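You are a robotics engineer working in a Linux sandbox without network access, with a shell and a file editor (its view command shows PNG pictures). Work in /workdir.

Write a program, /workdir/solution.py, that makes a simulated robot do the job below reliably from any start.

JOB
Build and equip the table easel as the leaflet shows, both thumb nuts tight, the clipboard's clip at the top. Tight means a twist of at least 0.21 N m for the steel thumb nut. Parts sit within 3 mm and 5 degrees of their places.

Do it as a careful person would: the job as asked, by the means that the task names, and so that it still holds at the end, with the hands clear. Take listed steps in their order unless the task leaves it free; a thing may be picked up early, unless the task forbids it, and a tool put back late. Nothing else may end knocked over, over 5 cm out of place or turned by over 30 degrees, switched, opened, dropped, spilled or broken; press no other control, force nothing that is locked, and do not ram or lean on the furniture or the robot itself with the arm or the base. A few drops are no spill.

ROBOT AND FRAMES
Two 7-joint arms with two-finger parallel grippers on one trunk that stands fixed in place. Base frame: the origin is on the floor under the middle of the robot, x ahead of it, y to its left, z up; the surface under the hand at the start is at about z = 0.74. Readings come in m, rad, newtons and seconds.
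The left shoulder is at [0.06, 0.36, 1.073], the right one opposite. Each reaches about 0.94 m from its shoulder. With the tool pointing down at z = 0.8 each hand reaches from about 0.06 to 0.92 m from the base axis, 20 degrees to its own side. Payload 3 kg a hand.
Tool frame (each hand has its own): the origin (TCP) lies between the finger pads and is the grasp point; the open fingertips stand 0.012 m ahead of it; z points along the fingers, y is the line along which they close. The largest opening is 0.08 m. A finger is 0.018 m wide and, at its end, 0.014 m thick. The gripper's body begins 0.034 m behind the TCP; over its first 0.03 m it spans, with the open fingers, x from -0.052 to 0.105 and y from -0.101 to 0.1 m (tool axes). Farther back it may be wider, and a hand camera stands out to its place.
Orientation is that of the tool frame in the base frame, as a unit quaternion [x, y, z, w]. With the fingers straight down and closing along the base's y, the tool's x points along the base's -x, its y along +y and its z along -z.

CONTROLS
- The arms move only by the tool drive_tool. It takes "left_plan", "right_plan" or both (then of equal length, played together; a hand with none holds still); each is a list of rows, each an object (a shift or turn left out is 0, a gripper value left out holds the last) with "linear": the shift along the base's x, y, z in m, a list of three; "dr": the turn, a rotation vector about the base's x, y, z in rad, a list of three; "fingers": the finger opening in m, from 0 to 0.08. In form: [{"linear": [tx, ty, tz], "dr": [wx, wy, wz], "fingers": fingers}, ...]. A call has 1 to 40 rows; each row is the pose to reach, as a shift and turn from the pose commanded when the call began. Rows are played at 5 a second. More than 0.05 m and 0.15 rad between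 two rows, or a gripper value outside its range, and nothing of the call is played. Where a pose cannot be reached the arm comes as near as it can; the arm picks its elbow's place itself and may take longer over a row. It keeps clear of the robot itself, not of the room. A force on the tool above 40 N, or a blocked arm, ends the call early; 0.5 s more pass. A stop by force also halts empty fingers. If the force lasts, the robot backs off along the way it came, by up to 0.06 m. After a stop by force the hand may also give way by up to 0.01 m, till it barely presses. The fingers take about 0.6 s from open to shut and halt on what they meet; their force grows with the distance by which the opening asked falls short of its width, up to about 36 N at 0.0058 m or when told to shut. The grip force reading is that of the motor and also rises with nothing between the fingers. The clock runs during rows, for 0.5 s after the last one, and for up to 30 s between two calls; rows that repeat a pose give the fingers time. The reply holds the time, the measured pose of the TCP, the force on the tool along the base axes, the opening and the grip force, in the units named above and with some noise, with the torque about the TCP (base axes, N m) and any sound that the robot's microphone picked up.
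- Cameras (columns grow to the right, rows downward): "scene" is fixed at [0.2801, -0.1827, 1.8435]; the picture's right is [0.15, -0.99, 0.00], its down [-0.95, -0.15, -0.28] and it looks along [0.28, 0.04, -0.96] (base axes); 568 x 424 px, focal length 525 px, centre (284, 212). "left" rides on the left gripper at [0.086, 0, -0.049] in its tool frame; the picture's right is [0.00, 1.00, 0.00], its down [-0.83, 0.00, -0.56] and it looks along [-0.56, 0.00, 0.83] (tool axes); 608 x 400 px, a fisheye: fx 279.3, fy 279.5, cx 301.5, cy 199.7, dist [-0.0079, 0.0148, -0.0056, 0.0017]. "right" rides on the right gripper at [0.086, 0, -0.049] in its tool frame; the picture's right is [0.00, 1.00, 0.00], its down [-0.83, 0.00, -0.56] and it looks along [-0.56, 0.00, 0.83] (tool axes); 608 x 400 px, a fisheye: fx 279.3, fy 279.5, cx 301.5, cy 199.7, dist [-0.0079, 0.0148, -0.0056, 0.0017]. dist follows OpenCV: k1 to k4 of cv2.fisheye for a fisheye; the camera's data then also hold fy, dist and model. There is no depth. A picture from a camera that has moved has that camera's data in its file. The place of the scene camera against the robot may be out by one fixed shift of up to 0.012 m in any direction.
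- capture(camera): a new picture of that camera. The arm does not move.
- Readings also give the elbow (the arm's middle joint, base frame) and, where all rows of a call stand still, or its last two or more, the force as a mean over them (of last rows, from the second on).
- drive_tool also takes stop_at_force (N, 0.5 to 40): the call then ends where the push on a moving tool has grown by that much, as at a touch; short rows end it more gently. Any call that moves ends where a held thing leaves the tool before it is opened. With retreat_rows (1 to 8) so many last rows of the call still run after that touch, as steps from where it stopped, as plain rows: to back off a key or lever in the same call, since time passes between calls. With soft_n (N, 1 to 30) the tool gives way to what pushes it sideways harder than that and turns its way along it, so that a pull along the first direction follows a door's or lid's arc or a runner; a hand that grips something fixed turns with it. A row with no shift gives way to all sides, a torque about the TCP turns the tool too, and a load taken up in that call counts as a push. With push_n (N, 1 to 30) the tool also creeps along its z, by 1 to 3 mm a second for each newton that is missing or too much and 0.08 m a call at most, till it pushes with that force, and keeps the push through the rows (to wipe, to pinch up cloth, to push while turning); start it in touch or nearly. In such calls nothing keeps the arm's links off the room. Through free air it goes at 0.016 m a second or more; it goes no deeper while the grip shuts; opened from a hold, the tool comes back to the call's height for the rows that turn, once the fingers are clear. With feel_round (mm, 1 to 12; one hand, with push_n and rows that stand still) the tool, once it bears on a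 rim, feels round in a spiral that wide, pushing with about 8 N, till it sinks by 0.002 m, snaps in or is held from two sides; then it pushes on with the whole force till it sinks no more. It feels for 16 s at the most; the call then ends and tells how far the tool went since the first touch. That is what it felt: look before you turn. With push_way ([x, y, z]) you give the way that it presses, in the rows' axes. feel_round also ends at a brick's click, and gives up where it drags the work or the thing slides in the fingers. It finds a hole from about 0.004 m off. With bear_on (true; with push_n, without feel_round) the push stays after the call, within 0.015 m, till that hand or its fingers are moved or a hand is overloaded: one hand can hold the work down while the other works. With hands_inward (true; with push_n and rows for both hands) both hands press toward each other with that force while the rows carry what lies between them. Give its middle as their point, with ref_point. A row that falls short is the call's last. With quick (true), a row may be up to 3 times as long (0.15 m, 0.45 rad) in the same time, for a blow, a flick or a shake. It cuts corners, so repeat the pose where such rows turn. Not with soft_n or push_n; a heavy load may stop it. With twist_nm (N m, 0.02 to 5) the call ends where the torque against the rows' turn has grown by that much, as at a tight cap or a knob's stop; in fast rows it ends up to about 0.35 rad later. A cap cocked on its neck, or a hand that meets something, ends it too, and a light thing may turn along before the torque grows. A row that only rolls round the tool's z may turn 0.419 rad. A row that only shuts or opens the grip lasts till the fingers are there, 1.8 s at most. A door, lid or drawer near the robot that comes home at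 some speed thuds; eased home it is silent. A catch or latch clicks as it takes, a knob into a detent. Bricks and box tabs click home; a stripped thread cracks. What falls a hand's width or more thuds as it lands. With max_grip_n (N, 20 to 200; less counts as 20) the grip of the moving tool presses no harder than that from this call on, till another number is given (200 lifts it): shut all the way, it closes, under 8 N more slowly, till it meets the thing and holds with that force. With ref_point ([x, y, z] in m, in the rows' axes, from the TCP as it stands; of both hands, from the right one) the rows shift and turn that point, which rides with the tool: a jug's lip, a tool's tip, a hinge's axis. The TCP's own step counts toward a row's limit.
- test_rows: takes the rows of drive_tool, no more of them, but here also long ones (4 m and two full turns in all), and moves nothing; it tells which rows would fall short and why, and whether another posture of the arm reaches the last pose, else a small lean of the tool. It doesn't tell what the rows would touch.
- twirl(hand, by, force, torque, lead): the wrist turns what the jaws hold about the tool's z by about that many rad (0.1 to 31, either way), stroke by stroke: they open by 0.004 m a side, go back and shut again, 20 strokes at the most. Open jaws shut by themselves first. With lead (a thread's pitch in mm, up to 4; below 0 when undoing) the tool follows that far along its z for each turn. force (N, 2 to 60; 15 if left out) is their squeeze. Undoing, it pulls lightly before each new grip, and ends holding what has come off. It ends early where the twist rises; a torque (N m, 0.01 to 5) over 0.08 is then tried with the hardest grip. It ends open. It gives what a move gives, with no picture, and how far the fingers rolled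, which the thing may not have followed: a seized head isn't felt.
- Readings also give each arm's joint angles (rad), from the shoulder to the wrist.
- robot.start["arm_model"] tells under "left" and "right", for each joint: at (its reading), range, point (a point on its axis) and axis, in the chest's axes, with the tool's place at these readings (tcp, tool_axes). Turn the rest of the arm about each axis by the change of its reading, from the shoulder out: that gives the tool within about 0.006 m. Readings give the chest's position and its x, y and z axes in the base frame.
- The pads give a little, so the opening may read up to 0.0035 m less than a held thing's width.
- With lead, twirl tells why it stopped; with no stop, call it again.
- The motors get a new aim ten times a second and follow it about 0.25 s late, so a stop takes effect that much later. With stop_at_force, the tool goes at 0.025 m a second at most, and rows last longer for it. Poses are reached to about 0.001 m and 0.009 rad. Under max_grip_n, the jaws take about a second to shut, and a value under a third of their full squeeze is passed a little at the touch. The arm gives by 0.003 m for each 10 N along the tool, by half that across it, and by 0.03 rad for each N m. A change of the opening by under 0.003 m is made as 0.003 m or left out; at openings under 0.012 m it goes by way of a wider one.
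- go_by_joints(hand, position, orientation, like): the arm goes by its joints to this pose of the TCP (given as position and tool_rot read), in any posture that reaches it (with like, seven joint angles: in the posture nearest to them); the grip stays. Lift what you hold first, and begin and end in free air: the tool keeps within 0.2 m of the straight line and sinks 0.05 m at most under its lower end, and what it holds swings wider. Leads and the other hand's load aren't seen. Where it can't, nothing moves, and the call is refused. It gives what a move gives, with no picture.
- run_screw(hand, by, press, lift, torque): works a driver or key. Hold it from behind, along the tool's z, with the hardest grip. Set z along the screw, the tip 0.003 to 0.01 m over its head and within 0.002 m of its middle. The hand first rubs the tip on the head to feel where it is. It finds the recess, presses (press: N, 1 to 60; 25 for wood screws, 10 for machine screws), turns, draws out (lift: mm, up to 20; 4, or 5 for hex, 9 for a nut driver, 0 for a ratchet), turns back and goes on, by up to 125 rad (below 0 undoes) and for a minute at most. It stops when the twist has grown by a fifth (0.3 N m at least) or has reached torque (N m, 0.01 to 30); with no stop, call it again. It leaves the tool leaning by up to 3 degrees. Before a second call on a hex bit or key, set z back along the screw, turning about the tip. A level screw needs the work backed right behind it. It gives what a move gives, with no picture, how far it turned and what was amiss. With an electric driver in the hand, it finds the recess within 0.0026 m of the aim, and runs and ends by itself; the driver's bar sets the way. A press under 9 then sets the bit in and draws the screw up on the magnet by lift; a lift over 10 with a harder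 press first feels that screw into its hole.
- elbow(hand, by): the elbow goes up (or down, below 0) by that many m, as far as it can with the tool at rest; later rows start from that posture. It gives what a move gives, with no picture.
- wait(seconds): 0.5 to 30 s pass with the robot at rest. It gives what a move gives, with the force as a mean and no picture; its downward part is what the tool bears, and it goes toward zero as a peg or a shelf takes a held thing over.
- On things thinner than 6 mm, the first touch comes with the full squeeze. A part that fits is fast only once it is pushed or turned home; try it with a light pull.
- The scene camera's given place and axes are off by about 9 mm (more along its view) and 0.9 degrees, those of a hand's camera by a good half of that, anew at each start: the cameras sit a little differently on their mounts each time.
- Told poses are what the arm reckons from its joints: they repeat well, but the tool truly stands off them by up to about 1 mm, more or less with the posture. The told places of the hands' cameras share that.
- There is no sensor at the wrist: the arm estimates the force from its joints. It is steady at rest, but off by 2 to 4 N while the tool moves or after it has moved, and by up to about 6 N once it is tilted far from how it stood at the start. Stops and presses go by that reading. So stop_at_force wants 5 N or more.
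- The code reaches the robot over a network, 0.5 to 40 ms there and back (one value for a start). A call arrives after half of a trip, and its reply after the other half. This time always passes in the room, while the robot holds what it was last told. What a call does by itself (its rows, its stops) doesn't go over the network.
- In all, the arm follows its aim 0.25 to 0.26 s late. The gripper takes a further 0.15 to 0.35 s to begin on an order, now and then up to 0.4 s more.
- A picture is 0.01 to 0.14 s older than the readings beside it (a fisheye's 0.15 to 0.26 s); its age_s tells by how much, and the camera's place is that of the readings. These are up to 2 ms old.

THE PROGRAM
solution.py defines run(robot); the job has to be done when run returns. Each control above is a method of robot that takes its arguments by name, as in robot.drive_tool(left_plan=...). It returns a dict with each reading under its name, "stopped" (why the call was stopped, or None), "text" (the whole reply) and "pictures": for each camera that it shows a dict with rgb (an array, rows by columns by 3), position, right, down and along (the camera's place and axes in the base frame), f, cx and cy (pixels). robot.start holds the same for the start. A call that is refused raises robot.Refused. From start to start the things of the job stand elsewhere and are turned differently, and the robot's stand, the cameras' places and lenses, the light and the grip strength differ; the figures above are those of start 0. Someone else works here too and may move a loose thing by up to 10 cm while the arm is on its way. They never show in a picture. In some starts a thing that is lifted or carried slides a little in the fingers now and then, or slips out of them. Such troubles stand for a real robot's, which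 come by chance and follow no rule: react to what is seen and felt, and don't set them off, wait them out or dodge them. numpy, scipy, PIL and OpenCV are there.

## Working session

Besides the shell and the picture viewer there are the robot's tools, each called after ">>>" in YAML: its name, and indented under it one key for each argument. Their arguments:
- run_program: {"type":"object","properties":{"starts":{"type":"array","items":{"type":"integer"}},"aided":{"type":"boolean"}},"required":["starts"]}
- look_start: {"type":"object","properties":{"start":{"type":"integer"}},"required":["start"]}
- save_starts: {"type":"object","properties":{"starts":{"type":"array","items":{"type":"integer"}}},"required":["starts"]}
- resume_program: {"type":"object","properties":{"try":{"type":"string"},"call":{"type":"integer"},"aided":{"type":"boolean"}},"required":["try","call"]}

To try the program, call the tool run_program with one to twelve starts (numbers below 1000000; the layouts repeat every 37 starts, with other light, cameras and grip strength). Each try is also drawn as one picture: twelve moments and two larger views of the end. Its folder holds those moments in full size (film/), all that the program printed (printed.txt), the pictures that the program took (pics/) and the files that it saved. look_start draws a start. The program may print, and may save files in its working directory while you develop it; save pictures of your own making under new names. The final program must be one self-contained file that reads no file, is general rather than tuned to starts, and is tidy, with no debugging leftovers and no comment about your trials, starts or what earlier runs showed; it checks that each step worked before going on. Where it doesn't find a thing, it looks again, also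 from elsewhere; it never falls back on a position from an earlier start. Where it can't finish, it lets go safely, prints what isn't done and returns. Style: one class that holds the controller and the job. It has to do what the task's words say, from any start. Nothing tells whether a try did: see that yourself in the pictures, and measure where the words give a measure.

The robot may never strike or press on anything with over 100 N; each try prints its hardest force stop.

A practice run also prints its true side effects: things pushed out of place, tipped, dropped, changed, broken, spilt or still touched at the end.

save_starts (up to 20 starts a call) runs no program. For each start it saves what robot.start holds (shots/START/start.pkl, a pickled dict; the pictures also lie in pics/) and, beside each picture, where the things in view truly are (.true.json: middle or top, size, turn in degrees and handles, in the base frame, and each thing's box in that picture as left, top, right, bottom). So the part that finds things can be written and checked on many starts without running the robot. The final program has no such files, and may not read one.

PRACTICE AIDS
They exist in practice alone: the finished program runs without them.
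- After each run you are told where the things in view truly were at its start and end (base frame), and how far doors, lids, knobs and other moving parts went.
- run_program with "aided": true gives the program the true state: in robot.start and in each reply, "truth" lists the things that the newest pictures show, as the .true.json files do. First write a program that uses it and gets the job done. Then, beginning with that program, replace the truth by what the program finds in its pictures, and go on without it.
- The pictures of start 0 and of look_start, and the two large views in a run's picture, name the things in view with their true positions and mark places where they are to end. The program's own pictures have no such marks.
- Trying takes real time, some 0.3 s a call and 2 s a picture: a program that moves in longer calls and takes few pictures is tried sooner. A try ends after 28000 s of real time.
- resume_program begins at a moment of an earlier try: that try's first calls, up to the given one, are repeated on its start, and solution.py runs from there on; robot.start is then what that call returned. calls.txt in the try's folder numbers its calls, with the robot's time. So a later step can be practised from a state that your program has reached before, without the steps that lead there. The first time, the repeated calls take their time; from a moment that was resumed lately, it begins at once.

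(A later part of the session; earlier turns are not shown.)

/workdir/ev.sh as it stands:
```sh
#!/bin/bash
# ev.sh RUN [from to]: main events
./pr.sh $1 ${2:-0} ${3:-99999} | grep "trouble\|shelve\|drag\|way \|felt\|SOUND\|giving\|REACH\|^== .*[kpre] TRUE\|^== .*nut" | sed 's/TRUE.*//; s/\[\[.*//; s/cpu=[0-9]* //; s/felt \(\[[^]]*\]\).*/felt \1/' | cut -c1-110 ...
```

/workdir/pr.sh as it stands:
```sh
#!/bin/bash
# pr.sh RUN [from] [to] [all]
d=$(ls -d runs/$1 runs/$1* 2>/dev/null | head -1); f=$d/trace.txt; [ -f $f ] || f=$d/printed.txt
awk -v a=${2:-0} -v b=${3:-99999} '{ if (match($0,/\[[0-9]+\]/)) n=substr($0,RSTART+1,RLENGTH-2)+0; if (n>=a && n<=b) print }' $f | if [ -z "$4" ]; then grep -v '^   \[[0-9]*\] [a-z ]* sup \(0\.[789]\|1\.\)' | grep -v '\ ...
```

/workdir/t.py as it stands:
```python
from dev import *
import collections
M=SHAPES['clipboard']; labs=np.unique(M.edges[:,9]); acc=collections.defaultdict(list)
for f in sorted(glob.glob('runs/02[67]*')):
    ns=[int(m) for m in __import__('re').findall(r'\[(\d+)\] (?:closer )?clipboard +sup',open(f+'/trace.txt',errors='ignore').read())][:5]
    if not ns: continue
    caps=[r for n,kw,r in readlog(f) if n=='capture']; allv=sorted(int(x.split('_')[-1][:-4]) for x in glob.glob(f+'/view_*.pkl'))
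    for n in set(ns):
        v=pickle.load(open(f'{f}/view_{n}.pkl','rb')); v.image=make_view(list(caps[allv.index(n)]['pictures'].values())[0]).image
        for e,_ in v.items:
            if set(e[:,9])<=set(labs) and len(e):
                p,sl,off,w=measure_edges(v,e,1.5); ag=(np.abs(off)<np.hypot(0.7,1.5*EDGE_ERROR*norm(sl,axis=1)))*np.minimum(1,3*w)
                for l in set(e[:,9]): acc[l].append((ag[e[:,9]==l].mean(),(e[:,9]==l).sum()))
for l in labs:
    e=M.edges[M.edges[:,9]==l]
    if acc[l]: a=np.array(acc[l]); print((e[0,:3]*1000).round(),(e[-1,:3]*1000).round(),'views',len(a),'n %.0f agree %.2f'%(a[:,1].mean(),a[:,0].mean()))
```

```bash
cd /workdir; sed -i "s/'runs\/02\[67\]\*'/'runs\/027*'/" t.py; python t.py; for s in 38 40 43; do echo "--- $s"; ./ev.sh 027_start$s | sed 's/\[[^]]*\] \[[^]]*\];/;/g'; done
```

```text
[-64. -90.   5.] [ 62. -90.   5.] views 15 n 17 agree 0.86
[ 64. -89.   5.] [64. 89.  5.] views 13 n 19 agree 0.82
[62. 90.  5.] [-64.  90.   5.] views 14 n 17 agree 0.81
[-65.  89.   5.] [-65. -89.   5.] views 11 n 29 agree 1.00
[-70. -95.   1.] [-70. -95.   4.] views 3 n 2 agree 0.00
[-70.  95.   1.] [-70.  95.   4.] views 3 n 2 agree 0.33
[ 70. -95.   1.] [ 70. -95.   4.] views 5 n 2 agree 0.40
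[70. 95.  1.] [70. 95.  4.] views 1 n 1 agree 0.00
[-68. -95.   0.] [ 68. -95.   0.] views 3 n 8 agree 0.33
[-70.  94.   0.] [-70. -94.   0.] views 3 n 29 agree 0.11
[-68. -95.   5.] [ 68. -95.   5.] views 15 n 18 agree 0.81
[ 70. -94.   5.] [70. 94.  5.] views 14 n 20 agree 0.88
[68. 95.  5.] [-68.  95.   5.] views 14 n 19 agree 0.79
[-70.  94.   5.] [-70. -94.   5.] views 5 n 32 agree 0.41
[ 50. -24.   8.] [ 67. -24.   8.] views 11 n 6 agree 0.70
[ 68. -22.   8.] [68. 22.  8.] views 11 n 6 agree 0.74
[67. 24.  8.] [50. 24.  8.] views 12 n 5 agree 0.73
[49. 22.  8.] [ 49. -22.   8.] views 12 n 16 agree 0.58
[ 54. -14.   9.] [ 54. -14.  22.] views 14 n 5 agree 0.31
[54. 14.  9.] [54. 14. 22.] views 14 n 5 agree 0.49
[ 63. -14.   9.] [ 63. -14.  22.] views 9 n 2 agree 0.27
[63. 14.  9.] [63. 14. 22.] views 8 n 2 agree 0.60
[ 55. -14.   8.] [ 62. -14.   8.] views 6 n 2 agree 0.61
[ 63. -13.   8.] [63. 13.  8.] views 1 n 10 agree 0.10
[62. 14.  8.] [55. 14.  8.] views 6 n 1 agree 0.56
[54. 13.  8.] [ 54. -13.   8.] views 11 n 10 agree 0.45
[ 55. -14.  24.] [ 62. -14.  24.] views 14 n 3 agree 0.48
[ 63. -13.  24.] [63. 13. 24.] views 15 n 10 agree 0.41
[62. 14. 24.] [55. 14. 24.] views 15 n 3 agree 0.61
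[54. 13. 24.] [ 54. -13.  24.] views 15 n 10 agree 0.70
--- 38
== [66] t=158 left cheek ; [78] felt [-1.3 1.14 -2.6 -0.62 -0.09 -1.02]; [82] t=210 right cheek ; [82] way 23 [-110. -10. 0. 0. 0. 52.5]; [82] shelve washer right ; [97] drag washer left ; [105] shelve nut left ;trouble: the plate doesn't follow the hand; [132] way 14 [-115. -5. 0. 0. 0. 50.]; [132] shelve peg right ;trouble: the plate doesn't follow the hand; [158] way 13 [-115. -5. 0. 0. 0. 50.];trouble: the plate doesn't follow the hand; [169] shelve bar left ; [204] t=436 clamp bar ; [220] t=480 left washer ; [220] shelve washer left ; [252] t=558 right washer ;trouble: the nut isn't where it was; [402] t=903 left nut ; [529] t=1213 right nut ; [529] way 18 [0. 0. 0. 0. 0. 0.]; [584] drag ledge left ;trouble: the ledge isn't where it was; [614] t=1372 ledge ;trouble: the top slat isn't seen in its place; [670] shelve peg right ;trouble: the peg slipped out of the fingers; [696] shelve peg left ;trouble: the tape isn't where it was; [792] t=1676 tape ; [811] t=1717 yellow cup ; [828] t=1756 blue cup ;
--- 40
 [65] felt [-1.07 3.17 -1.61 -0.17 -0.21 1. ]; [69] t=161 left cheek ; [83] t=194 right cheek ; [83] way 21 [-100. 5. 0. 0. 0. 45.]; [83] drag washer left ; [92] shelve nut left ; [106] shelve nut left ; [161] t=331 clamp bar ; [177] t=359 left washer ; [192] t=393 right washer ; [303] t=644 left nut ; [413] t=898 right nut ; [413] way 21 [0. 0. 0. 0. 0. 0.]; [469] drag ledge left ;trouble: the ledge isn't where it was; [501] t=1055 ledge ; [626] t=1240 tape ; [626] shelve yellow cup left ; [657] t=1310 yellow cup ; [675] t=1360 blue cup ;
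--- 43
== [67] t=138 left cheek ; [83] t=171 right cheek ; [83] way 21 [-100. 5. 0. 0. 0. 45.]; [83] shelve washer left ; [99] shelve washer left ; [114] shelve nut left ; [128] shelve peg right ; [143] shelve nut right ; [185] drive_tool stopped: REACH; [203] t=399 clamp bar ; [219] t=425 left washer ; [235] t=454 right washer ; [354] t=721 left nut ; [466] t=984 right nut ; [466] way 21 [0. 0. 0. 0. 0. 0.]; [495] way 2 [0. 0. 0. 0. 0. 0.]; [550] drag ledge left ;trouble: the ledge isn't where it was; [588] t=1202 ledge ;trouble: the tape doesn't lie well in the fingers; [674] shelve tape right ; [699] t=1384 tape ; [699] shelve yellow cup left ; [729] t=1455 yellow cup ; [754] t=1511 blue cup ;
```

```bash
cd /workdir; ls; wc -l src/*; cat build.py; cat devfoot.py; cat x1.py
```

```text
ba.py
base.py
build.py
cam.py
corr0.pkl
corr1.pkl
dev.py
devfoot.py
dr.sh
dry.py
e1.py
e2.py
e3.py
e4.py
e5.py
ed.py
ev.sh
fake.py
hv.py
lg.py
m_clip.py
m_fing.py
m_hold.py
m_plate.py
m_things.py
metro.py
metro2.py
nuts.py
o4.txt
orth.py
pics
pr.sh
rows.py
runs
shots
solution.py
src
src_bak1
src_bak2
src_bak3
src_bak4
st.py
start0
stats.py
sv.py
t.py
t10.py
t11.py
t12.py
t13.py
t14.py
t15.py
t2.py
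t3.py
t4.py
t5.py
t6.py
t7.py
t8.py
t9.py
tab.py
tab2.py
tr.py
v
vt.py
x1.py
x2.py
x3.py
x_survey.py
zv.py
   218 src/a_geom.py
   117 src/b_parts.py
   244 src/c_vision.py
   110 src/c_vision2.py
   127 src/d_arm.py
    87 src/d_grips.py
    45 src/d_stances.py
   328 src/e_control.py
   385 src/f_handle.py
   278 src/g_arrange.py
   128 src/h_job.py
  2067 total
import sys,glob,base64
fs=sorted(glob.glob('/workdir/src/*.py')); src=''
for f in fs:
    t=open(f).read().rstrip()+'\n'
    src+=t if not src else ('\n' if t.startswith('    ') else '\n\n')+t
for f in sys.argv[1:]:
    if f.endswith('.pkl'): src+='\nSTATE=%r\n'%base64.b64encode(open(f,'rb').read()).decode()
    else: src+=open(f).read()
open('/workdir/solution.py','w').write(src); compile(src,'solution.py','exec'); print(src.count('\n'),'lines')

# ================================================================ DEV
import pickle, time, os, traceback, base64
np.set_printoptions(precision=2, suppress=True, linewidth=200)
STATE=None
_out=open('trace.txt','w'); _print=print
def print(*a,**k):
    _print(*a,file=_out,flush=True)
    if str(a[0]).startswith(('not done','The easel','giving')): _print(*a)
class Recorder:
    def __init__(s, robot, n=0):
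        s._r=robot; s.start=robot.start; s.Refused=robot.Refused; s.n=n; s.f=open('log.pkl','wb'); pickle.dump(('start',{},robot.start),s.f); s.last=robot.start; s.truth=robot.start.get('truth')
    def __getattr__(s, name):
        def call(**kw):
            s.n+=1
            r=getattr(s._r,name)(**kw); pickle.dump((name,kw,r),s.f); s.f.flush()
            if 'left_position' in r: s.last=r
            if r.get('pictures') and r.get('truth'): s.truth=r['truth']
            if (r.get('stopped') and not kw.get('stop_at_force')) or any('out of reach' in k for k in r): print(f'   [{s.n}] {name} stopped:',(r.get('stopped') or 'REACH')[:110])
            snd=[(k,v) for k,v in r.items() if 'sound' in k or 'heard' in k]
            if snd: print(f'   [{s.n}] SOUND',snd)
            return r
        return call
def mm(T): return np.r_[T[:3,3]*1000, untwist(T)[3:]/DEG].round(2)
def six(v): return np.r_[v[:3]*1000,v[3:]/DEG].round(2)
def draw(view,items,scale=2,gain=1.2):
    im=cv2.resize(np.clip(view.image[...,::-1]*gain,0,255).astype(np.uint8),None,fx=scale,fy=scale,interpolation=cv2.INTER_CUBIC)
    for edges,col in items:
        for u in project(view,edges[:,:3]):
            cv2.circle(im,tuple(int(round(((x+0.5)*scale-0.5)*16)) for x in u),12,col,-1,cv2.LINE_AA,4)
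    return np.ascontiguousarray(im[::-1,::-1])
DEVNAMES={'washer':'washer','nut':'nut','peg':'peg','tape':'tape','yellow':'yellow cup','blue':'blue cup'}
class Dev(EaselJob):
    def __init__(s,robot):
        if STATE:
            n,d=pickle.loads(base64.b64decode(STATE)); s.astray=[]; s.__dict__.update(d); s.restored=s.restored if isinstance(s.restored,list) else []; s.robot=Recorder(robot,n); s.relink()
        else: super().__init__(Recorder(robot))
    def relink(s):
        for t in s.things:
            if t.joint: t.joint=next(j for j in JOINTS if j.name==t.joint.name)
    def save(s,tag):
        pickle.dump((s.robot.n,{k:v for k,v in s.__dict__.items() if k not in('robot',)}),open(f'state_{s.robot.n}.pkl','wb')); print(f'== [{s.robot.n}] t={s.robot.last.get("time_s",0):.0f} cpu={time.process_time():.0f}',tag)
    def look(s,arm):
        v=super().look(arm); v.n=s.robot.n; v.items=[]
        pickle.dump(Record(**{**vars(v),'image':None}),open(f'view_{v.n}.pkl','wb'))
        return v
    def trace(s,tag,*a):
        if a and isinstance(a[0],Record):
            view,model,found,prior,others=a
            print(f'   [{view.n}] {tag:9s} sup {found.support:.2f} n {found.count:.0f} d',mm(inv(prior)@found.T),'doubt',six(found.doubt)[:3])
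            view.items.append((visible_edges(view,model,found.T,others),[(0,0,255),(0,255,0),(255,255,0),(255,0,255)][len(view.items)%4]))
            pickle.dump(Record(**{**vars(view),'image':None}),open(f'view_{view.n}.pkl','wb'))
        elif tag=='DONE':
            if not hasattr(s,'saved'): s.saved=set()
            if a[0] in s.saved or not s.mounted(a[0]): return
            s.saved.add(a[0]); t=s.mounted(a[0])[0]; s.save(a[0]+' '+s.versus(t))
        elif tag=='found': print(f'   [{s.robot.n}] found',*a,s.versus(Record(kind=a[0],T=s.stand@pose(a[1][:3]/1000)@turn(*a[1][3:]*DEG))))
        elif tag=='shelve': print(f'   [{s.robot.n}]',tag,*a[:4])
        else: print(f'   [{s.robot.n}]',tag,*[six(x) if isinstance(x,np.ndarray) and x.shape==(6,) and tag in('error','after','seated','sits','step','felt') else x for x in a])
    def from_truth(s):
        for t in s.robot.start['truth']:
            for k,kind in DEVNAMES.items():
                if k in t['name']:
                    c=np.array(t['centre']); l=apply(inv(s.stand),c)
                    R=turn(y=-t['tilt']*DEG) if l[0]<-0.205 or t['tilt']>80 else turn(x=-t['tilt']*DEG)
                    s.things.append(Record(kind=kind,T=pose(c)@R@pose(-middle_of(kind)),seat=None, joint=None))
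    def versus(s,t):
        c=apply(t.T,middle_of(t.kind)); xs=[x for x in s.robot.truth or [] if t.kind.split()[0] in x['name']]
        if not xs: return ''
        x=min(xs,key=lambda x:norm(x['centre']-c)); return f"TRUE d={((c-x['centre'])*1000).round(1)} tilt {x['tilt']} vs {angle_between(t.T[:3,2],UP)/DEG:.0f}"
    def find_missing(s):
        m=s.missing(); super().find_missing()
        if m: s.save('found')
    def recover(s):
        print(f'   [{s.robot.n}] recover'); super().recover()
    def slide_plate(s,*a):
        super().slide_plate(*a); s.save('slid')
def run(robot):
    Dev(robot).run()
```

```bash
cd /workdir; cat src/a_geom.py src/b_parts.py
```

```text
"""Builds and equips the table easel of the leaflet.

Parts are located by fitting their edge models to the hand cameras' pictures.  Before each
joint the held part and its seat are measured in the same picture, then the part is lowered
under a force limit and the result is checked.  Lengths are in metres, poses are 4 x 4 matrices.
"""
import itertools
from types import SimpleNamespace as Record

import cv2
import numpy as np
from numpy.linalg import inv, norm
from scipy import ndimage
from scipy.spatial import ConvexHull
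from scipy.spatial.transform import Rotation

MM = 0.001
DEG = np.pi / 180
UP = np.array([0.0, 0.0, 1.0])
LABELS = itertools.count()


# ---------------------------------------------------------------- poses

def pose(position=(0, 0, 0), rotation=None):
    T = np.eye(4)
    T[:3, 3] = position
    if rotation is not None:
        T[:3, :3] = rotation
    return T


def shift(x=0.0, y=0.0, z=0.0):
    return pose((x, y, z))


def turn(x=0.0, y=0.0, z=0.0):
    """The pose that turns by a rotation vector."""
    return pose(rotation=Rotation.from_rotvec((x, y, z)).as_matrix())


def twist(six):
    return shift(*six[:3]) @ turn(*six[3:])


def untwist(T):
    return np.r_[T[:3, 3], Rotation.from_matrix(T[:3, :3]).as_rotvec()]


def apply(T, points):
    return np.asarray(points) @ T[:3, :3].T + T[:3, 3]


def about(point, T):
    """The motion T, carried out about a point."""
    return pose(point) @ T @ pose(-np.asarray(point))


def unit(v):
    return v / (norm(v, axis=-1, keepdims=True) + 1e-12)


def yaw_of(T):
    return np.arctan2(T[1, 0], T[0, 0])


def angle_between(a, b):
    return np.arctan2(norm(np.cross(a, b)), np.dot(a, b))


def align(a, b):
    """The shortest turn that takes the direction a to b."""
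    return turn(*unit(np.cross(a, b)) * angle_between(a, b))


def levelled(T):
    return pose(T[:3, 3]) @ turn(z=yaw_of(T))


def wrap(angle):
    return (angle + np.pi) % (2 * np.pi) - np.pi


# ---------------------------------------------------------------- shapes

def hull(corners):
    """A convex solid: its corners, and its faces as rows (outward normal, offset)."""
    corners = np.asarray(corners, float)
    faces = np.unique(ConvexHull(corners).equations.round(7), axis=0)
    middle = (corners.min(0) + corners.max(0)) / 2
    return Record(corners=corners, faces=faces, middle=middle, radius=norm(corners - middle, axis=1).max())


def box(xs, ys, zs):
    """A box from its limits in millimetres."""
    return hull([(x * MM, y * MM, z * MM) for x in xs for y in ys for z in zs])


def ring_points(radius, z, count, centre=(0, 0)):
    a = (np.arange(count) + 0.5) * 2 * np.pi / count
    return np.c_[centre[0] + radius * np.cos(a), centre[1] + radius * np.sin(a), np.full(count, z)] * MM


def cylinder(radius, zs, centre=(0, 0)):
    return hull(np.vstack([ring_points(radius, z, 16, centre) for z in zs]))


def moved(T, solids):
    out = []
    for s in solids:
        normals = s.faces[:, :3] @ T[:3, :3].T
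        faces = np.c_[normals, s.faces[:, 3] - normals @ T[:3, 3]]
        out.append(Record(corners=apply(T, s.corners), faces=faces, middle=apply(T, s.middle), radius=s.radius))
    return out


def line(a, b, pitch=4.0, dark=(0, 0, 0)):
    """Samples of a straight edge given in millimetres: rows (point, tangent, way to its darker side, label)."""
    a, b = np.array(a, float), np.array(b, float)
    count = max(2, int(round(norm(b - a) / pitch)))
    margin = min(0.25, 1.5 / norm(b - a))
    points = a + np.linspace(margin, 1 - margin, count)[:, None] * (b - a)
    return np.c_[points * MM, np.tile([*unit(b - a), *dark, next(LABELS)], (count, 1))]


def outline(corners, pitch=4.0, dark=0):
    """Samples of a closed polygon; dark is 1 where it is darker inside, -1 where outside."""
    corners = np.array(corners, float)
    rows = []
    for a, b in zip(corners, np.roll(corners, -1, 0)):
        rows.append(line(a, b, pitch, unit(corners.mean(0) - (a + b) / 2) * dark))
    return np.vstack(rows)


def rectangle(xs, ys, z, pitch=4.0, dark=0):
    return outline([(xs[0], ys[0], z), (xs[1], ys[0], z), (xs[1], ys[1], z), (xs[0], ys[1], z)], pitch, dark)


def box_edges(xs, ys, zs, pitch=4.0):
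    uprights = [line((x, y, zs[0]), (x, y, zs[1]), pitch) for x in xs for y in ys]
    return np.vstack([rectangle(xs, ys, z, pitch) for z in zs] + uprights)


def circle(radius, z, count, centre=(0, 0), dark=0):
    outward = ring_points(1 / MM, 0, count)
    return np.c_[ring_points(radius, z, count, centre), np.cross(UP, outward), -dark * outward, np.full(count, next(LABELS))]


def moved_edges(T, edges):
    return np.c_[apply(T, edges[:, :3]), edges[:, 3:6] @ T[:3, :3].T, edges[:, 6:9] @ T[:3, :3].T, edges[:, 9]]


def skin_of(solids, pitch=8 * MM):
    """Points spread over the solids' surfaces."""
    points = []
    for s in solids:
        pairs = {pair for face in ConvexHull(s.corners).simplices for pair in itertools.combinations(sorted(face), 2)}
        for a, b in (s.corners[list(pair)] for pair in pairs):
            points += list(np.linspace(a, b, int(norm(b - a) / pitch) + 2))
    return np.unique(np.round(points, 4), axis=0)


def shape(solids, edges, rods=()):
    """A model: convex solids, edge samples and rods (frame, radius, z from, z to), seen by their flanks."""
    return Record(solids=list(solids), edges=np.vstack(edges), rods=list(rods))


def joined(*placed):
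    """One model from pairs of pose and model."""
    return shape([s for T, m in placed for s in moved(T, m.solids)],
                 [moved_edges(T, m.edges) + np.r_[np.zeros(9), i / len(placed)] for i, (T, m) in enumerate(placed)],
                 [(T @ rod[0], *rod[1:]) for T, m in placed for rod in m.rods])


def flanks(rod, eye):
    """The two outlines of a rod as seen from a point."""
    frame, radius, z0, z1 = rod
    x, y, _ = apply(inv(frame), eye) / MM
    spread = np.arccos(min(1.0, radius / (np.hypot(x, y) + 1e-9)))
    rows = []
    for a in np.arctan2(y, x) + np.array([-spread, spread]):
        foot = radius * np.cos(a), radius * np.sin(a)
        rows.append(line((*foot, z0), (*foot, z1), 2.0))
    return moved_edges(frame, np.vstack(rows))


def first_hit(eye, ways, solids, grow=0.0):
    """How far each ray from the eye goes till it meets one of the solids, grown by a margin, and which one."""
    depth, index = np.full(len(ways), np.inf), np.full(len(ways), -1)
    for i, s in enumerate(solids):
        towards = s.middle - eye
        near = np.flatnonzero(towards @ towards - np.maximum(ways @ towards, 0) ** 2 < (s.radius + 3 * MM) ** 2)
        if len(near):
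            rate = s.faces[:, :3] @ ways[near].T
            rate[np.abs(rate) < 1e-12] = 1e-12
            t = (grow - s.faces[:, 3] - s.faces[:, :3] @ eye)[:, None] / rate
            enter = np.where(rate < 0, t, 0).max(0).clip(0)
            met = enter < np.minimum(np.where(rate > 0, t, np.inf).min(0), depth[near])
            depth[near[met]], index[near[met]] = enter[met], i
    return depth, index


def hidden(eye, points, solids, grow):
    """Which points the solids, grown by a margin, hide from the eye."""
    return first_hit(eye, unit(points - eye), solids, grow)[0] < norm(points - eye, axis=1)


def clearance(points, solids, limit=0.03):
    """The least distance from the points to the solids (below zero inside one), up to a limit."""
    least = limit
    for s in solids:
        near = points[np.sum((points - s.middle) ** 2, 1) < (s.radius + max(least, 0)) ** 2]
        if len(near):
            least = min(least, (near @ s.faces[:, :3].T + s.faces[:, 3]).max(1).min())
    return least



# ---------------------------------------------------------------- the kit
# The plate's frame lies on its top in the middle of the easel, x to the rear.  The parts' own
# frames lie in the middle of their undersides.  Figures in this section are millimetres.

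SLOPE = 20 * DEG
MAT, TABLE = -16.0, -25.0
STUD_X, STUD_Y, STUD_TOP = 103.0, 35.0, 44.5
DOWELS = (-84.1, -23.9, 38.1)


def place(x=0.0, y=0.0, z=0.0, yaw=0.0):
    return shift(x * MM, y * MM, z * MM) @ turn(z=yaw * DEG)


def on_slope(x):
    """The frame on a cheek's sloping edge."""
    return place(x, 0, 26.6 + (x + 98) * np.tan(SLOPE)) @ turn(y=-SLOPE)


def plate_shape():
    edges = [box_edges((-112, 124.6), (-198, 122), (MAT, 0), 6), circle(15.3, 20, 24, (80, -164))]
    edges += [rectangle((-70.6, 70.6), (y - 6.6, y + 6.6), 0, dark=1) for y in (-70, 70)]
    edges += [circle(26, 0, 36, (x, -164), dark=1) for x in (-78, -2)]
    solids = [box((-112, 124.6), (-198, 122), (MAT, 0)), cylinder(15.3, (0, 20), (80, -164))]
    solids += [cylinder(3, (0, STUD_TOP), (STUD_X, y)) for y in (-STUD_Y, STUD_Y)]
    rods = [(place(STUD_X, y), 2.9, 0, STUD_TOP - 3) for y in (-STUD_Y, STUD_Y)]
    return shape(solids, edges, rods + [(place(80, -164), 15.3, 0, 18)])


def cheek_shape():
    ridge = [(x, on_slope(x)[2, 3] / MM) for x in (-99, 58.5)]
    profile = [(-70, 0), (-99, 0), *ridge, (58.5, 15.7), (120.5, 15.7), (120.5, 0), (70, 0)]
    edges = [line((a[0], y, a[1]), (b[0], y, b[1])) for a, b in zip(profile, profile[1:]) for y in (-6, 6)]
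    edges += [line((x, -6, z), (x, 6, z), 3) for x, z in profile[1:-1]]
    solids = [hull([(x * MM, y * MM, z * MM) for x, z in [(-99, 0), *ridge, (58.5, 0)] for y in (-6, 6)]),
              box((58.5, 120.5), (-6, 6), (0, 15.7)), box((-70, 70), (-6, 6), (-11, 0))]
    for x in DOWELS:
        solids += moved(on_slope(x), [cylinder(3, (0, 7.5))])
        edges.append(moved_edges(on_slope(x), circle(2.8, 7.5, 12)))
    return shape(solids, edges, [(on_slope(x), 3, -0.5, 6.5) for x in DOWELS])


def strip_shape(width, length, height, holes):
    limits = (-width / 2, width / 2), (-length / 2, length / 2), (0, height)
    bores = [circle(radius, height, 12, (0, side * y), dark=1) for y, radius in holes for side in (-1, 1)]
    return shape([box(*limits)], [box_edges(*limits, 6)] + bores)


def ledge_shape():
    profile = [(-7.5, 10), (16, 10), (16, 0), (-16, 0), (-16, 28), (-7.5, 28)]
    edges = [line((x, -120, z), (x, 120, z), 6) for x, z in profile]
    edges += [outline([(x, y, z) for x, z in profile]) for y in (-120, 120)]
    edges += [circle(3.6, 10, 12, (0, y), dark=1) for y in (-70, 70)]
    return shape([box((-16, 16), (-120, 120), (0, 10)), box((-16, -7.5), (-120, 120), (10, 28))], edges)


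def clipboard_shape():
    board = (-70, 70), (-95, 95), (0, 4.8)
    clip = (48.9, 68.2), (-24, 24), (4.8, 7.8)
    handle = (53.5, 63), (-14.5, 14.5), (7.8, 23.6)
    paper = rectangle((-65.4, 63.5), (-90.5, 90.5), 4.8, 6, dark=-1)
    return shape([box(*board), box(*clip), box(*handle)],
                 [box_edges(*board, 6), paper, rectangle(*clip[:2], 7.8, 3), box_edges(*handle, 3)])


def ring_shape(radius, bore, height, dark=0):
    return shape([cylinder(radius, (0, height))],
                 [circle(radius, height, 28), circle(radius, 0, 28), circle(bore, height, 16, dark=dark)],
                 [(np.eye(4), radius, 0, height)])


def nut_shape():
    return shape([cylinder(13.8, (5.3, 16)), cylinder(8, (0, 5.3))],
                 [circle(13.7, 16, 28), circle(13.7, 5.3, 28), circle(3.1, 16, 12, dark=1), circle(8, 0, 16)],
                 [(np.eye(4), 13.7, 5.3, 16)])


def peg_shape():
    head = hull(np.vstack([ring_points(6.8, 9, 16), ring_points(6.8, 24.2, 16), ring_points(4, 28, 16)]))
    return shape([head, cylinder(3, (0, 9))], [circle(4, 28, 12), circle(6.8, 24.2, 12), circle(6.8, 9, 16)],
                 [(np.eye(4), 6.8, 9, 24.2), (np.eye(4), 3, 0, 9)])


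def cup_shape():
    body = hull(np.vstack([ring_points(22, 0, 16), ring_points(25, 4, 16), ring_points(25, 46, 16)]))
    return shape([body], [circle(25, 46, 40), circle(22, 46, 40)], [(np.eye(4), 25, 5, 46)])


def stand_shape():
    """The mat with its rails, holders and peg block, in the frame that the plate has at first."""
    boxes = [((-210, 130), (-487, 412), (TABLE, MAT)), ((-190, -160), (-212, -122), (MAT, -2))]
    boxes += [((-100, 125), (y - 5, y + 5), (MAT, -6)) for y in (232, 322)]
    boxes += [((x - 16, x + 16), (-430, -262), (MAT, 0)) for x in (-155, -85)]
    boxes += [((-20, 110), (-447, -267), (MAT, -6))]
    bores = [circle(3.7, -2, 12, (-175, y), dark=1) for y in (-142, -192)]
    return shape([box(*b) for b in boxes], [box_edges(*b, 8) for b in boxes] + bores)


PLATE, STAND = plate_shape(), stand_shape()
TABLE_TOP = box((-255, 600), (-700, 900), (TABLE - 40, TABLE))
LEAFLET = joined((place(z=TABLE + 6) @ turn(y=30 * DEG),
                  shape([box((0, 30), (-210, 210), (-6, 297))], [outline([(0, -210, 0), (0, 210, 0), (0, 210, 297), (0, -210, 297)], 8)])))
SHAPES = {"cheek": cheek_shape(), "bar": strip_shape(24, 170, 12, [(35, 3.8)]), "washer": ring_shape(11, 3.35, 5, 1),
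          "nut": nut_shape(), "slat": strip_shape(28, 240, 10, [(70, 3.6), (107, 3.4)]), "ledge": ledge_shape(),
          "peg": peg_shape(), "clipboard": clipboard_shape(), "tape": ring_shape(27, 16, 19),
          "yellow cup": cup_shape(), "blue cup": cup_shape(), "leaflet": LEAFLET}
RACKED = [("cheek", place(-85, -346, 0, -90)), ("cheek", place(-155, -346, 0, -90)), ("bar", place(-80, 277, -6)),
          ("slat", place(-20, 277, -6)), ("slat", place(41, 277, -6)), ("ledge", place(105, 277, -6)),
          ("clipboard", place(45, -357, -6))]
RESTS = [("clipboard", place(10, -357, -6)), ("clipboard", place(-120, -355))]
SKINS = {kind: skin_of(model.solids) for kind, model in SHAPES.items()}


def distance(kind, T, solids, limit=0.012):
    """The least distance between a part at a pose and the solids, up to a limit."""
    corners = apply(inv(T), np.vstack([s.corners for s in solids]))
    return min(clearance(apply(T, SKINS[kind]), solids, limit), clearance(corners, SHAPES[kind].solids, limit))
```

```bash
cd /workdir; cat src/c_vision.py src/c_vision2.py
```

```text
# ---------------------------------------------------------------- pictures

FISHEYE_RADIUS = 305
PIXEL_NOISE = 0.5
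VIEW_ERROR = 0.7 * MM
EDGE_ERROR = 0.2 * MM


def make_view(picture):
    """A picture with its camera; T is the camera's pose as told."""
    u, _, v = np.linalg.svd(np.array([picture["right"], picture["down"], picture["along"]], float).T)
    image = cv2.GaussianBlur(np.asarray(picture["rgb"], np.float32), (0, 0), 0.6)
    return Record(image=image, T=pose(picture["position"], u @ v), dist=picture.get("dist"),
                  f=np.array([picture["f"], picture.get("fy", picture["f"])]),
                  c=np.array([picture["cx"], picture["cy"]]), blinds=[])


def project(view, points):
    d = (np.asarray(points) - view.T[:3, 3]) @ view.T[:3, :3]
    if view.dist is None:
        return d[..., :2] / np.maximum(d[..., 2:], 1e-6) * view.f + view.c
    r = np.hypot(d[..., 0], d[..., 1]) + 1e-12
    theta = np.arctan2(r, d[..., 2])
    bent = theta * np.polyval([*view.dist[::-1], 1], np.minimum(theta, 1.5) ** 2)
    return d[..., :2] * (bent / r)[..., None] * view.f + view.c


def rays(view, pixels):
    m = (np.asarray(pixels, float) - view.c) / view.f
    if view.dist is None:
        d = np.concatenate([m, np.ones_like(m[..., :1])], -1)
    else:
        bent = theta = norm(m, axis=-1) + 1e-12
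        for _ in range(5):
            theta = bent / np.polyval([*view.dist[::-1], 1], theta ** 2)
        d = np.concatenate([m * (np.sin(theta) / bent)[..., None], np.cos(theta)[..., None]], -1)
    return unit(d @ view.T[:3, :3].T)


def at_height(view, pixels, z):
    d = rays(view, pixels)
    return view.T[:3, 3] + d * ((z - view.T[2, 3]) / np.minimum(d[..., 2], -1e-6))[..., None]


def in_frame(view, pixels, margin=4):
    height, width = view.image.shape[:2]
    ok = np.all((pixels >= margin) & (pixels <= np.array([width, height]) - 1 - margin), -1)
    if view.dist is not None:
        ok &= norm(pixels - view.c, axis=-1) < FISHEYE_RADIUS - margin
    return ok


def sample(image, pixels):
    """The image's values at sub-pixel places."""
    flat = np.asarray(pixels, np.float32).reshape(-1, 2)
    padded = np.zeros((-(-len(flat) // 512) * 512 or 512, 2), np.float32)
    padded[:len(flat)] = flat
    values = cv2.remap(image, padded.reshape(-1, 512, 2), None, cv2.INTER_LINEAR)
    return values.reshape(-1, *image.shape[2:])[:len(flat)].reshape(*np.shape(pixels)[:-1], *image.shape[2:])


def visible_edges(view, model, T, others=(), margin=4):
    """The model's edge samples that the view shows, in the view's frame of reference."""
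    eye = view.T[:3, 3]
    local_eye = apply(inv(T), eye)
    edges = np.vstack([model.edges] + [flanks(rod, local_eye) for rod in model.rods])
    edges = edges[in_frame(view, project(view, apply(T, edges[:, :3])), margin)]
    edges = moved_edges(T, edges[~hidden(local_eye, edges[:, :3], model.solids, -0.15 * MM)])
    edges = edges[~hidden(eye, edges[:, :3], view.blinds, 1.0 * MM)]
    return edges[~hidden(eye, edges[:, :3], others, 0.8 * MM)]


def edge_normals(view, edges):
    """Pixels of edge samples, the unit normals there and the sign of the expected step in brightness."""
    pixels = project(view, edges[:, :3])
    along = unit(project(view, edges[:, :3] + 1e-5 * edges[:, 3:6]) - pixels)
    normals = along[:, ::-1] * (1, -1)
    darker = np.sum((project(view, edges[:, :3] + 1e-5 * edges[:, 6:9]) - pixels) * normals, 1)
    return pixels, normals, -np.sign(darker.round(9))


def contrast(before, after, sign):
    """The size of a step between two colours (nil against the expected sign), and the level to weigh it by."""
    step = after - before
    grey = step.mean(-1)
    size = np.sqrt(grey ** 2 + 2 * np.sum((step - grey[..., None]) ** 2, -1))
    return size * (grey * sign >= 0), 0.5 * (after + before).mean(-1) + 40


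def measure_edges(view, edges, reach):
    """Finds each edge sample within some pixels along its normal.

    Gives the points, how a shift of each moves it along that normal, the offsets found and weights.
    """
    pixels, normals, sign = edge_normals(view, edges)
    steps = np.arange(-np.ceil(reach) - 1.5, np.ceil(reach) + 1.6, 0.5)
    spots = pixels[:, None] + steps[:, None] * normals[:, None]
    sideways = (normals[:, ::-1] * (1, -1))[:, None]
    profile = sum(sample(view.image, spots + k * sideways) for k in (-1, 0, 1)) / 3
    size, level = contrast(profile[:, :-4], profile[:, 4:], sign[:, None])
    a, b, c = size[:, :-2], size[:, 1:-1], size[:, 2:]
    strength = b / level[:, 1:-1] * ((b >= a) & (b > c))
    where = steps[3:-3]
    best = np.argmax(np.sqrt(strength) * np.exp(-0.5 * (where / reach) ** 2), 1)
    a, b, c, strength = (v[np.arange(len(best)), best] for v in (a, b, c, strength))
    offsets = where[best] + np.clip(0.25 * (c - a) / np.maximum(2 * b - a - c, 1e-9), -0.5, 0.5)
    weights = np.clip((strength - 0.025) / 0.1, 0, 1)
    points = edges[:, :3]
    slopes = np.stack([np.sum((project(view, points + 1e-6 * axis) - pixels) * normals, 1) for axis in np.eye(3)], 1)
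    return points, slopes / 1e-6, offsets, weights


def jacobian(points, slopes, T):
    """How the edge offsets change with a twist in the frame T."""
    return np.c_[slopes @ T[:3, :3], np.cross(points - T[:3, 3], slopes) @ T[:3, :3]]


def solve(J, offsets, weights, error, spread, scale):
    """A robust least-squares step, with a prior that the sum of error and step be within the spread."""
    step = np.zeros(len(spread))
    for k in range(6):
        w = weights / (1 + ((offsets - J @ step) / (scale * max(1, 3 - k))) ** 2) / PIXEL_NOISE ** 2
        H = (J * spread).T @ (J * spread * w[:, None]) + np.eye(len(spread))
        step = spread * np.linalg.solve(H, (J * spread).T @ (w * offsets) - error / spread)
    return step, np.sqrt(np.diag(inv(H))) * spread


def in_units(spread):
    """A spread given in millimetres and degrees, in metres and radians."""
    return np.maximum(np.array(spread, float), 1e-4) * np.repeat([MM, DEG], 3)


def fit(views, model, T, spread, others=(), reaches=(5, 3, 2, 1.5), prior=None):
    """Refines a pose on the model's edges, each of which may be a little off.

    The spread is the prior's, in mm and degrees about the model's axes.  The pose is that which the
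    first view sees; the other views may be a little out of place.
    """
    prior = T if prior is None else prior
    spread = np.r_[in_units(spread), np.full(3 * len(views) - 3, VIEW_ERROR)]
    slips = np.zeros((len(views), 3))
    result = Record(T=T, support=0.0, count=0, doubt=spread[:6])
    for reach in reaches:
        rows = []
        for i, view in enumerate(views):
            seen_at = pose(slips[i]) @ T
            edges = visible_edges(view, model, seen_at, others)
            if len(edges):
                points, slopes, offsets, weights = measure_edges(view, edges, reach)
                J = np.c_[jacobian(points, slopes, seen_at), np.kron(np.eye(len(views))[i, 1:], slopes)]
                rows.append((J, offsets, weights, norm(slopes, axis=1), edges[:, 9] + 1j * i))
        if not rows:
            return result
        J, offsets, weights, scales, labels = (np.concatenate(column) for column in zip(*rows))
        own = (labels[:, None] == np.unique(labels)) * scales[:, None]
        error = np.r_[untwist(inv(prior) @ T), slips[1:].ravel(), np.zeros(own.shape[1])]
        step, doubt = solve(np.c_[J, own], offsets, weights, error, np.r_[spread, np.full(own.shape[1], EDGE_ERROR)], max(0.4, reach / 4))
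        step = step[:len(spread)]
        T = T @ twist(step[:6])
        slips[1:] += step[6:].reshape(-1, 3)
        agree = (np.abs(offsets - J @ step) < np.hypot(0.7, 1.5 * EDGE_ERROR * scales)) * np.minimum(1, 3 * weights)
        result = Record(T=T, support=agree.mean(), count=agree.sum(), doubt=doubt[:6])
    return result


def grid(*axes):
    """All combinations of the values given for each coordinate."""
    return np.stack(np.meshgrid(*axes, indexing="ij"), -1).reshape(-1, len(axes))


def steps(limit, pitch):
    return np.arange(-round(limit / pitch), round(limit / pitch) + 1) * pitch


def search(views, model, poses, shifts, others=(), width=1.5, keep=3):
    """Tries each pose with each shift and gives those whose edges stand out most."""
    found = []
    for T in poses:
        total, count = np.zeros(len(shifts)), 0
        for view in views:
            edges = visible_edges(view, model, T, others)
            edges = edges[::1 + len(edges) // 150]
            if len(edges):
                _, normals, sign = edge_normals(view, edges)
                pixels = project(view, edges[:, :3] + shifts[:, None])
                size, level = contrast(*(sample(view.image, pixels + k * width * normals) for k in (-1, 1)), sign)
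                total += np.tanh(size / level / 0.25).sum(1)
                count += len(edges)
        found.append((total.max() / (count + 5), pose(shifts[total.argmax()]) @ T))
    return [T for _, T in sorted(found, key=lambda item: -item[0])[:keep]]


def best_fit(views, model, poses, spread, others=(), reaches=(3, 2, 1.5)):
    return max((fit(views, model, T, spread, others, reaches) for T in poses), key=lambda result: result.support)


def plan_picture(view, xs, ys, z):
    """The view's colours on a level grid, and where they are valid."""
    points = grid(xs, ys, [z])
    pixels = project(view, points)
    valid = in_frame(view, pixels) & ~hidden(view.T[:3, 3], points, view.blinds, 2 * MM)
    return sample(view.image, pixels).reshape(len(xs), len(ys), 3), valid.reshape(len(xs), len(ys))


def plate_guess(views, z):
    """The middle of the bluest-green patch of the plate's size."""
    pitch = 8 * MM
    xs, ys = np.arange(0.35, 1.1, pitch), np.arange(-0.6, 0.5, pitch)
    total = np.zeros((len(xs), len(ys)))
    for view in views:
        colours, valid = plan_picture(view, xs, ys, z)
        red, green, blue = np.moveaxis(np.log(colours + 10), -1, 0)
        teal = (green + blue) / 2 - red
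        total += np.clip(teal - np.median(teal[valid]), -0.2, 0.4) * valid
    total = cv2.blur(total, (round(0.32 / pitch), round(0.236 / pitch)))
    i, j = np.unravel_index(total.argmax(), total.shape)
    return shift(xs[i], ys[j], z) @ place(-6, 38)


def calibrate(views, T, others):
    """Finds the camera's place on its hand from the fingertips and the plate, whose pose T is refined with it."""
    spread = np.concatenate([in_units((6, 6, 6, 0.7, 0.7, 0.7)), in_units((20, 20, 10, 0.05, 0.05, 3))]
                            + [in_units((0.6, 0.6, 0.6, 0.06, 0.06, 0.06))] * len(views))
    mount = inv(views[0].tool) @ views[0].T
    x = np.zeros(len(spread))
    for reach in (8, 6, 4, 3, 2, 1.5):
        rows, plate = [], T @ twist(x[6:12])
        for i, view in enumerate(views):
            own = slice(12 + 6 * i, 18 + 6 * i)
            view.T = view.tool @ mount @ twist(x[:6])
            points, slopes, offsets, weights = measure_edges(view, moved_edges(view.tool, FINGERTIPS.edges), reach / 2 + 1)
            J = np.zeros((len(points), len(x)))
            J[:, :6] = -jacobian(points, slopes, view.T)
            rows.append((J, offsets, weights))
            view.T = view.T @ twist(x[own])
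            points, slopes, offsets, weights = measure_edges(view, visible_edges(view, PLATE, plate, others), reach)
            J = np.zeros((len(points), len(x)))
            J[:, :6] = J[:, own] = -jacobian(points, slopes, view.T)
            J[:, 6:12] = jacobian(points, slopes, plate)
            rows.append((J, offsets, weights))
        J, offsets, weights = (np.concatenate(column) for column in zip(*rows))
        step, _ = solve(J, offsets, weights, x, spread, max(0.4, reach / 4))
        x += step
    return Record(mount=mount @ twist(x[:6]), T=T @ twist(x[6:12]), support=np.mean(np.abs(offsets - J @ step) < 0.8))
# ---------------------------------------------------------------- loose parts

# Colours as log(red / green) and log(blue / green) against the mat's, and how far they may stray.
TINTS = {"washer": (-0.11, 0.19, 0.1), "nut": (-0.11, 0.19, 0.14), "peg": (0.68, 0.02, 0.36), "tape": (-0.39, -0.02, 0.15),
         "yellow cup": (0.11, -0.9, 0.42), "blue cup": (-0.5, 0.66, 0.3)}
ROUND, CUPS = set(TINTS), ("yellow cup", "blue cup")


def middle_of(kind):
    corners = np.vstack([s.corners for s in SHAPES[kind].solids])
    return (corners.min(0) + corners.max(0)) / 2


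def floor_under(point, solids, above=0.2):
    """The height of the first solid below a point that is raised by so much."""
    return point[2] + above - first_hit(point + above * UP, -UP[None], solids)[0][0]


def strange_patches(view, solids, kinds):
    """Patches that have the colour of one of the kinds and not that of the solid which should be seen there.

    The first solid is the mat.
    """
    height, width = view.image.shape[:2]
    pixels = grid(np.arange(0, height, 2), np.arange(0, width, 2))[:, ::-1]
    ways = rays(view, pixels)
    depth, index = first_hit(view.T[:3, 3], ways, solids)
    valid = in_frame(view, pixels) & (depth < 0.45) & np.isinf(first_hit(view.T[:3, 3], ways, view.blinds, 2 * MM)[0])
    red, green, blue = np.log(view.image[::2, ::2] + 8).transpose(2, 0, 1)
    glare = green - cv2.medianBlur((green * 40).astype(np.uint8), 31) / 40
    colours = np.stack([red - green, blue - green, 0.2 * glare], -1).reshape(-1, 3)
    mat = valid & (index == 0)
    colours[:, :2] -= np.median(colours[mat, :2], 0) if mat.sum() > 500 else (0.19, -0.34)
    strange = np.zeros(len(pixels), np.float32)
    for i in np.unique(index[valid]):
        here = valid & (index == i)
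        strange[here] = norm(colours[here] - np.median(colours[here], 0), axis=1)
    strange = cv2.morphologyEx(strange.reshape(green.shape), cv2.MORPH_OPEN, np.ones((3, 3))).ravel() > 0.06
    patches = []
    for kind in kinds:
        mask = strange & (norm(colours[:, :2] - TINTS[kind][:2], axis=1) < TINTS[kind][2])
        mask = cv2.morphologyEx(mask.reshape(green.shape).astype(np.uint8), cv2.MORPH_CLOSE, np.ones((3, 3)))
        count, labels = cv2.connectedComponents(mask)
        usual = (SHAPES[kind].solids[0].radius * 1.4) ** 2
        for label in range(1, count):
            here = (labels.ravel() == label) & valid
            area = np.sum((2 * depth[here] / view.f[0]) ** 2)
            if 0.2 < area / usual < 6:
                way = unit(ways[here].mean(0))
                level = np.median(view.T[2, 3] + depth[here] * ways[here, 2]) + min(middle_of(kind)[2], 20 * MM)
                spot = view.T[:3, 3] + way * (level - view.T[2, 3]) / min(way[2], -0.1)
                patches.append(Record(kind=kind, spot=spot, view=view, odds=abs(np.log(area / usual)) + 3 * np.median(depth[here])))
    return patches


def resting(kind, rotation, spot, floor):
    """The pose of a part that is turned so, has its middle over the spot and touches the floor."""
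    T = pose(spot) @ rotation @ pose(-middle_of(kind))
    return shift(z=floor - min(apply(T, s.corners)[:, 2].min() for s in SHAPES[kind].solids)) @ T


def showing(views, spot, solids):
    """The three nearest of the views that show a spot."""
    around = [s for s in solids if clearance(spot[None], [s]) > 3 * MM]
    able = [view for view in views if in_frame(view, project(view, spot), 12) and norm(view.T[:3, 3] - spot) < 0.42
            and not hidden(view.T[:3, 3], spot[None], view.blinds + around, 0)[0]]
    return sorted(able, key=lambda view: norm(view.T[:3, 3] - spot))[:3]


def identify(kind, spot, views, solids, may_tilt=True, span=12 * MM):
    """The pose of a round part near a spot: upright, unless it fits clearly better at a tilt."""
    model, near = SHAPES[kind], [s for s in solids if clearance(spot[None], [s], 0.1) < 0.1]
    floors = {round(floor_under(spot + offset, near, 0.02), 3) for offset in grid(*[steps(span, span)] * 2, [0])}
    floors = [z for z in floors if abs(z - spot[2]) < 0.05]
    if not floors or not views:
        return Record(T=pose(spot), support=0.0, count=0)
    shifts = grid(*[steps(span, span / 8)] * 2, [0])
    stands = floors + [z - 9 * MM for z in floors if kind == "peg"]
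    poses = search(views, model, [resting(kind, np.eye(4), spot, z) for z in stands], shifts, near)
    upright = best_fit(views, model, poses, (3, 3, 0.7, 0.5, 0.5, 0), near)
    if upright.support > 0.92 or not may_tilt:
        return upright
    tilts = [turn(z=a) @ turn(y=tilt) for tilt in np.array([15, 35, 55, 72, 90, 125] if kind not in CUPS else [12, 24]) * DEG
             for a in np.linspace(0, 2 * np.pi, int(6 + 12 * np.sin(tilt)), endpoint=False)] + [turn(y=np.pi)] * (kind == "nut")
    shifts = grid(*[steps(span, span / 4)] * 2, steps(3 * MM, 3 * MM))
    poses = search(views, model, [resting(kind, R, spot, min(floors)) for R in tilts], shifts, near, width=2, keep=5)
    tilted = best_fit(views, model, poses + [upright.T], (4, 4, 4, 12, 12, 0), near, (4, 3, 2, 1.5))
    if kind in ("washer", "tape") and tilted.T[2, 2] < 0:
        tilted.T = tilted.T @ overturned(kind)
    return tilted if tilted.support > upright.support + 0.05 else upright


def trace_long_part(thing, views, solids):
    """Fits for a long part that has been shifted or has fallen from where it was last."""
    model, middle = SHAPES[thing.kind], apply(thing.T, middle_of(thing.kind))
    floors = {round(floor_under(point, solids, 0.0), 3) for point in apply(thing.T, model.edges[::12, :3]) + 5 * MM * UP}
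    starts = [thing.T] + [resting(thing.kind, turn(z=yaw_of(thing.T)), middle, z) for z in floors if np.isfinite(z)]
    poses = [about(middle, turn(z=a)) @ T for T in starts for a in steps(36, 3) * DEG]
    poses = search(views, model, poses, grid(*[steps(0.11, 0.004)] * 2, [0]), solids, width=2.5, keep=10)
    return [fit(views, model, T, (6, 6, 6, 8, 8, 4), solids, (8, 6, 4, 3, 2, 1.5)) for T in poses]


def room_around(frame, solids):
    """A function that tells how far points in a frame lie from the solids, as seen from above."""
    free = np.ones((1400, 1400), np.uint8)
    for s in solids:
        corners = apply(inv(frame), s.corners)[:, 1::-1] / MM + 700
        cv2.fillConvexPoly(free, cv2.convexHull(corners.round().astype(np.int32)), 0)
    gaps = cv2.distanceTransform(free, cv2.DIST_L2, 5) * MM
    return lambda points: sample(gaps, points[..., 1::-1] / MM + 700)
```

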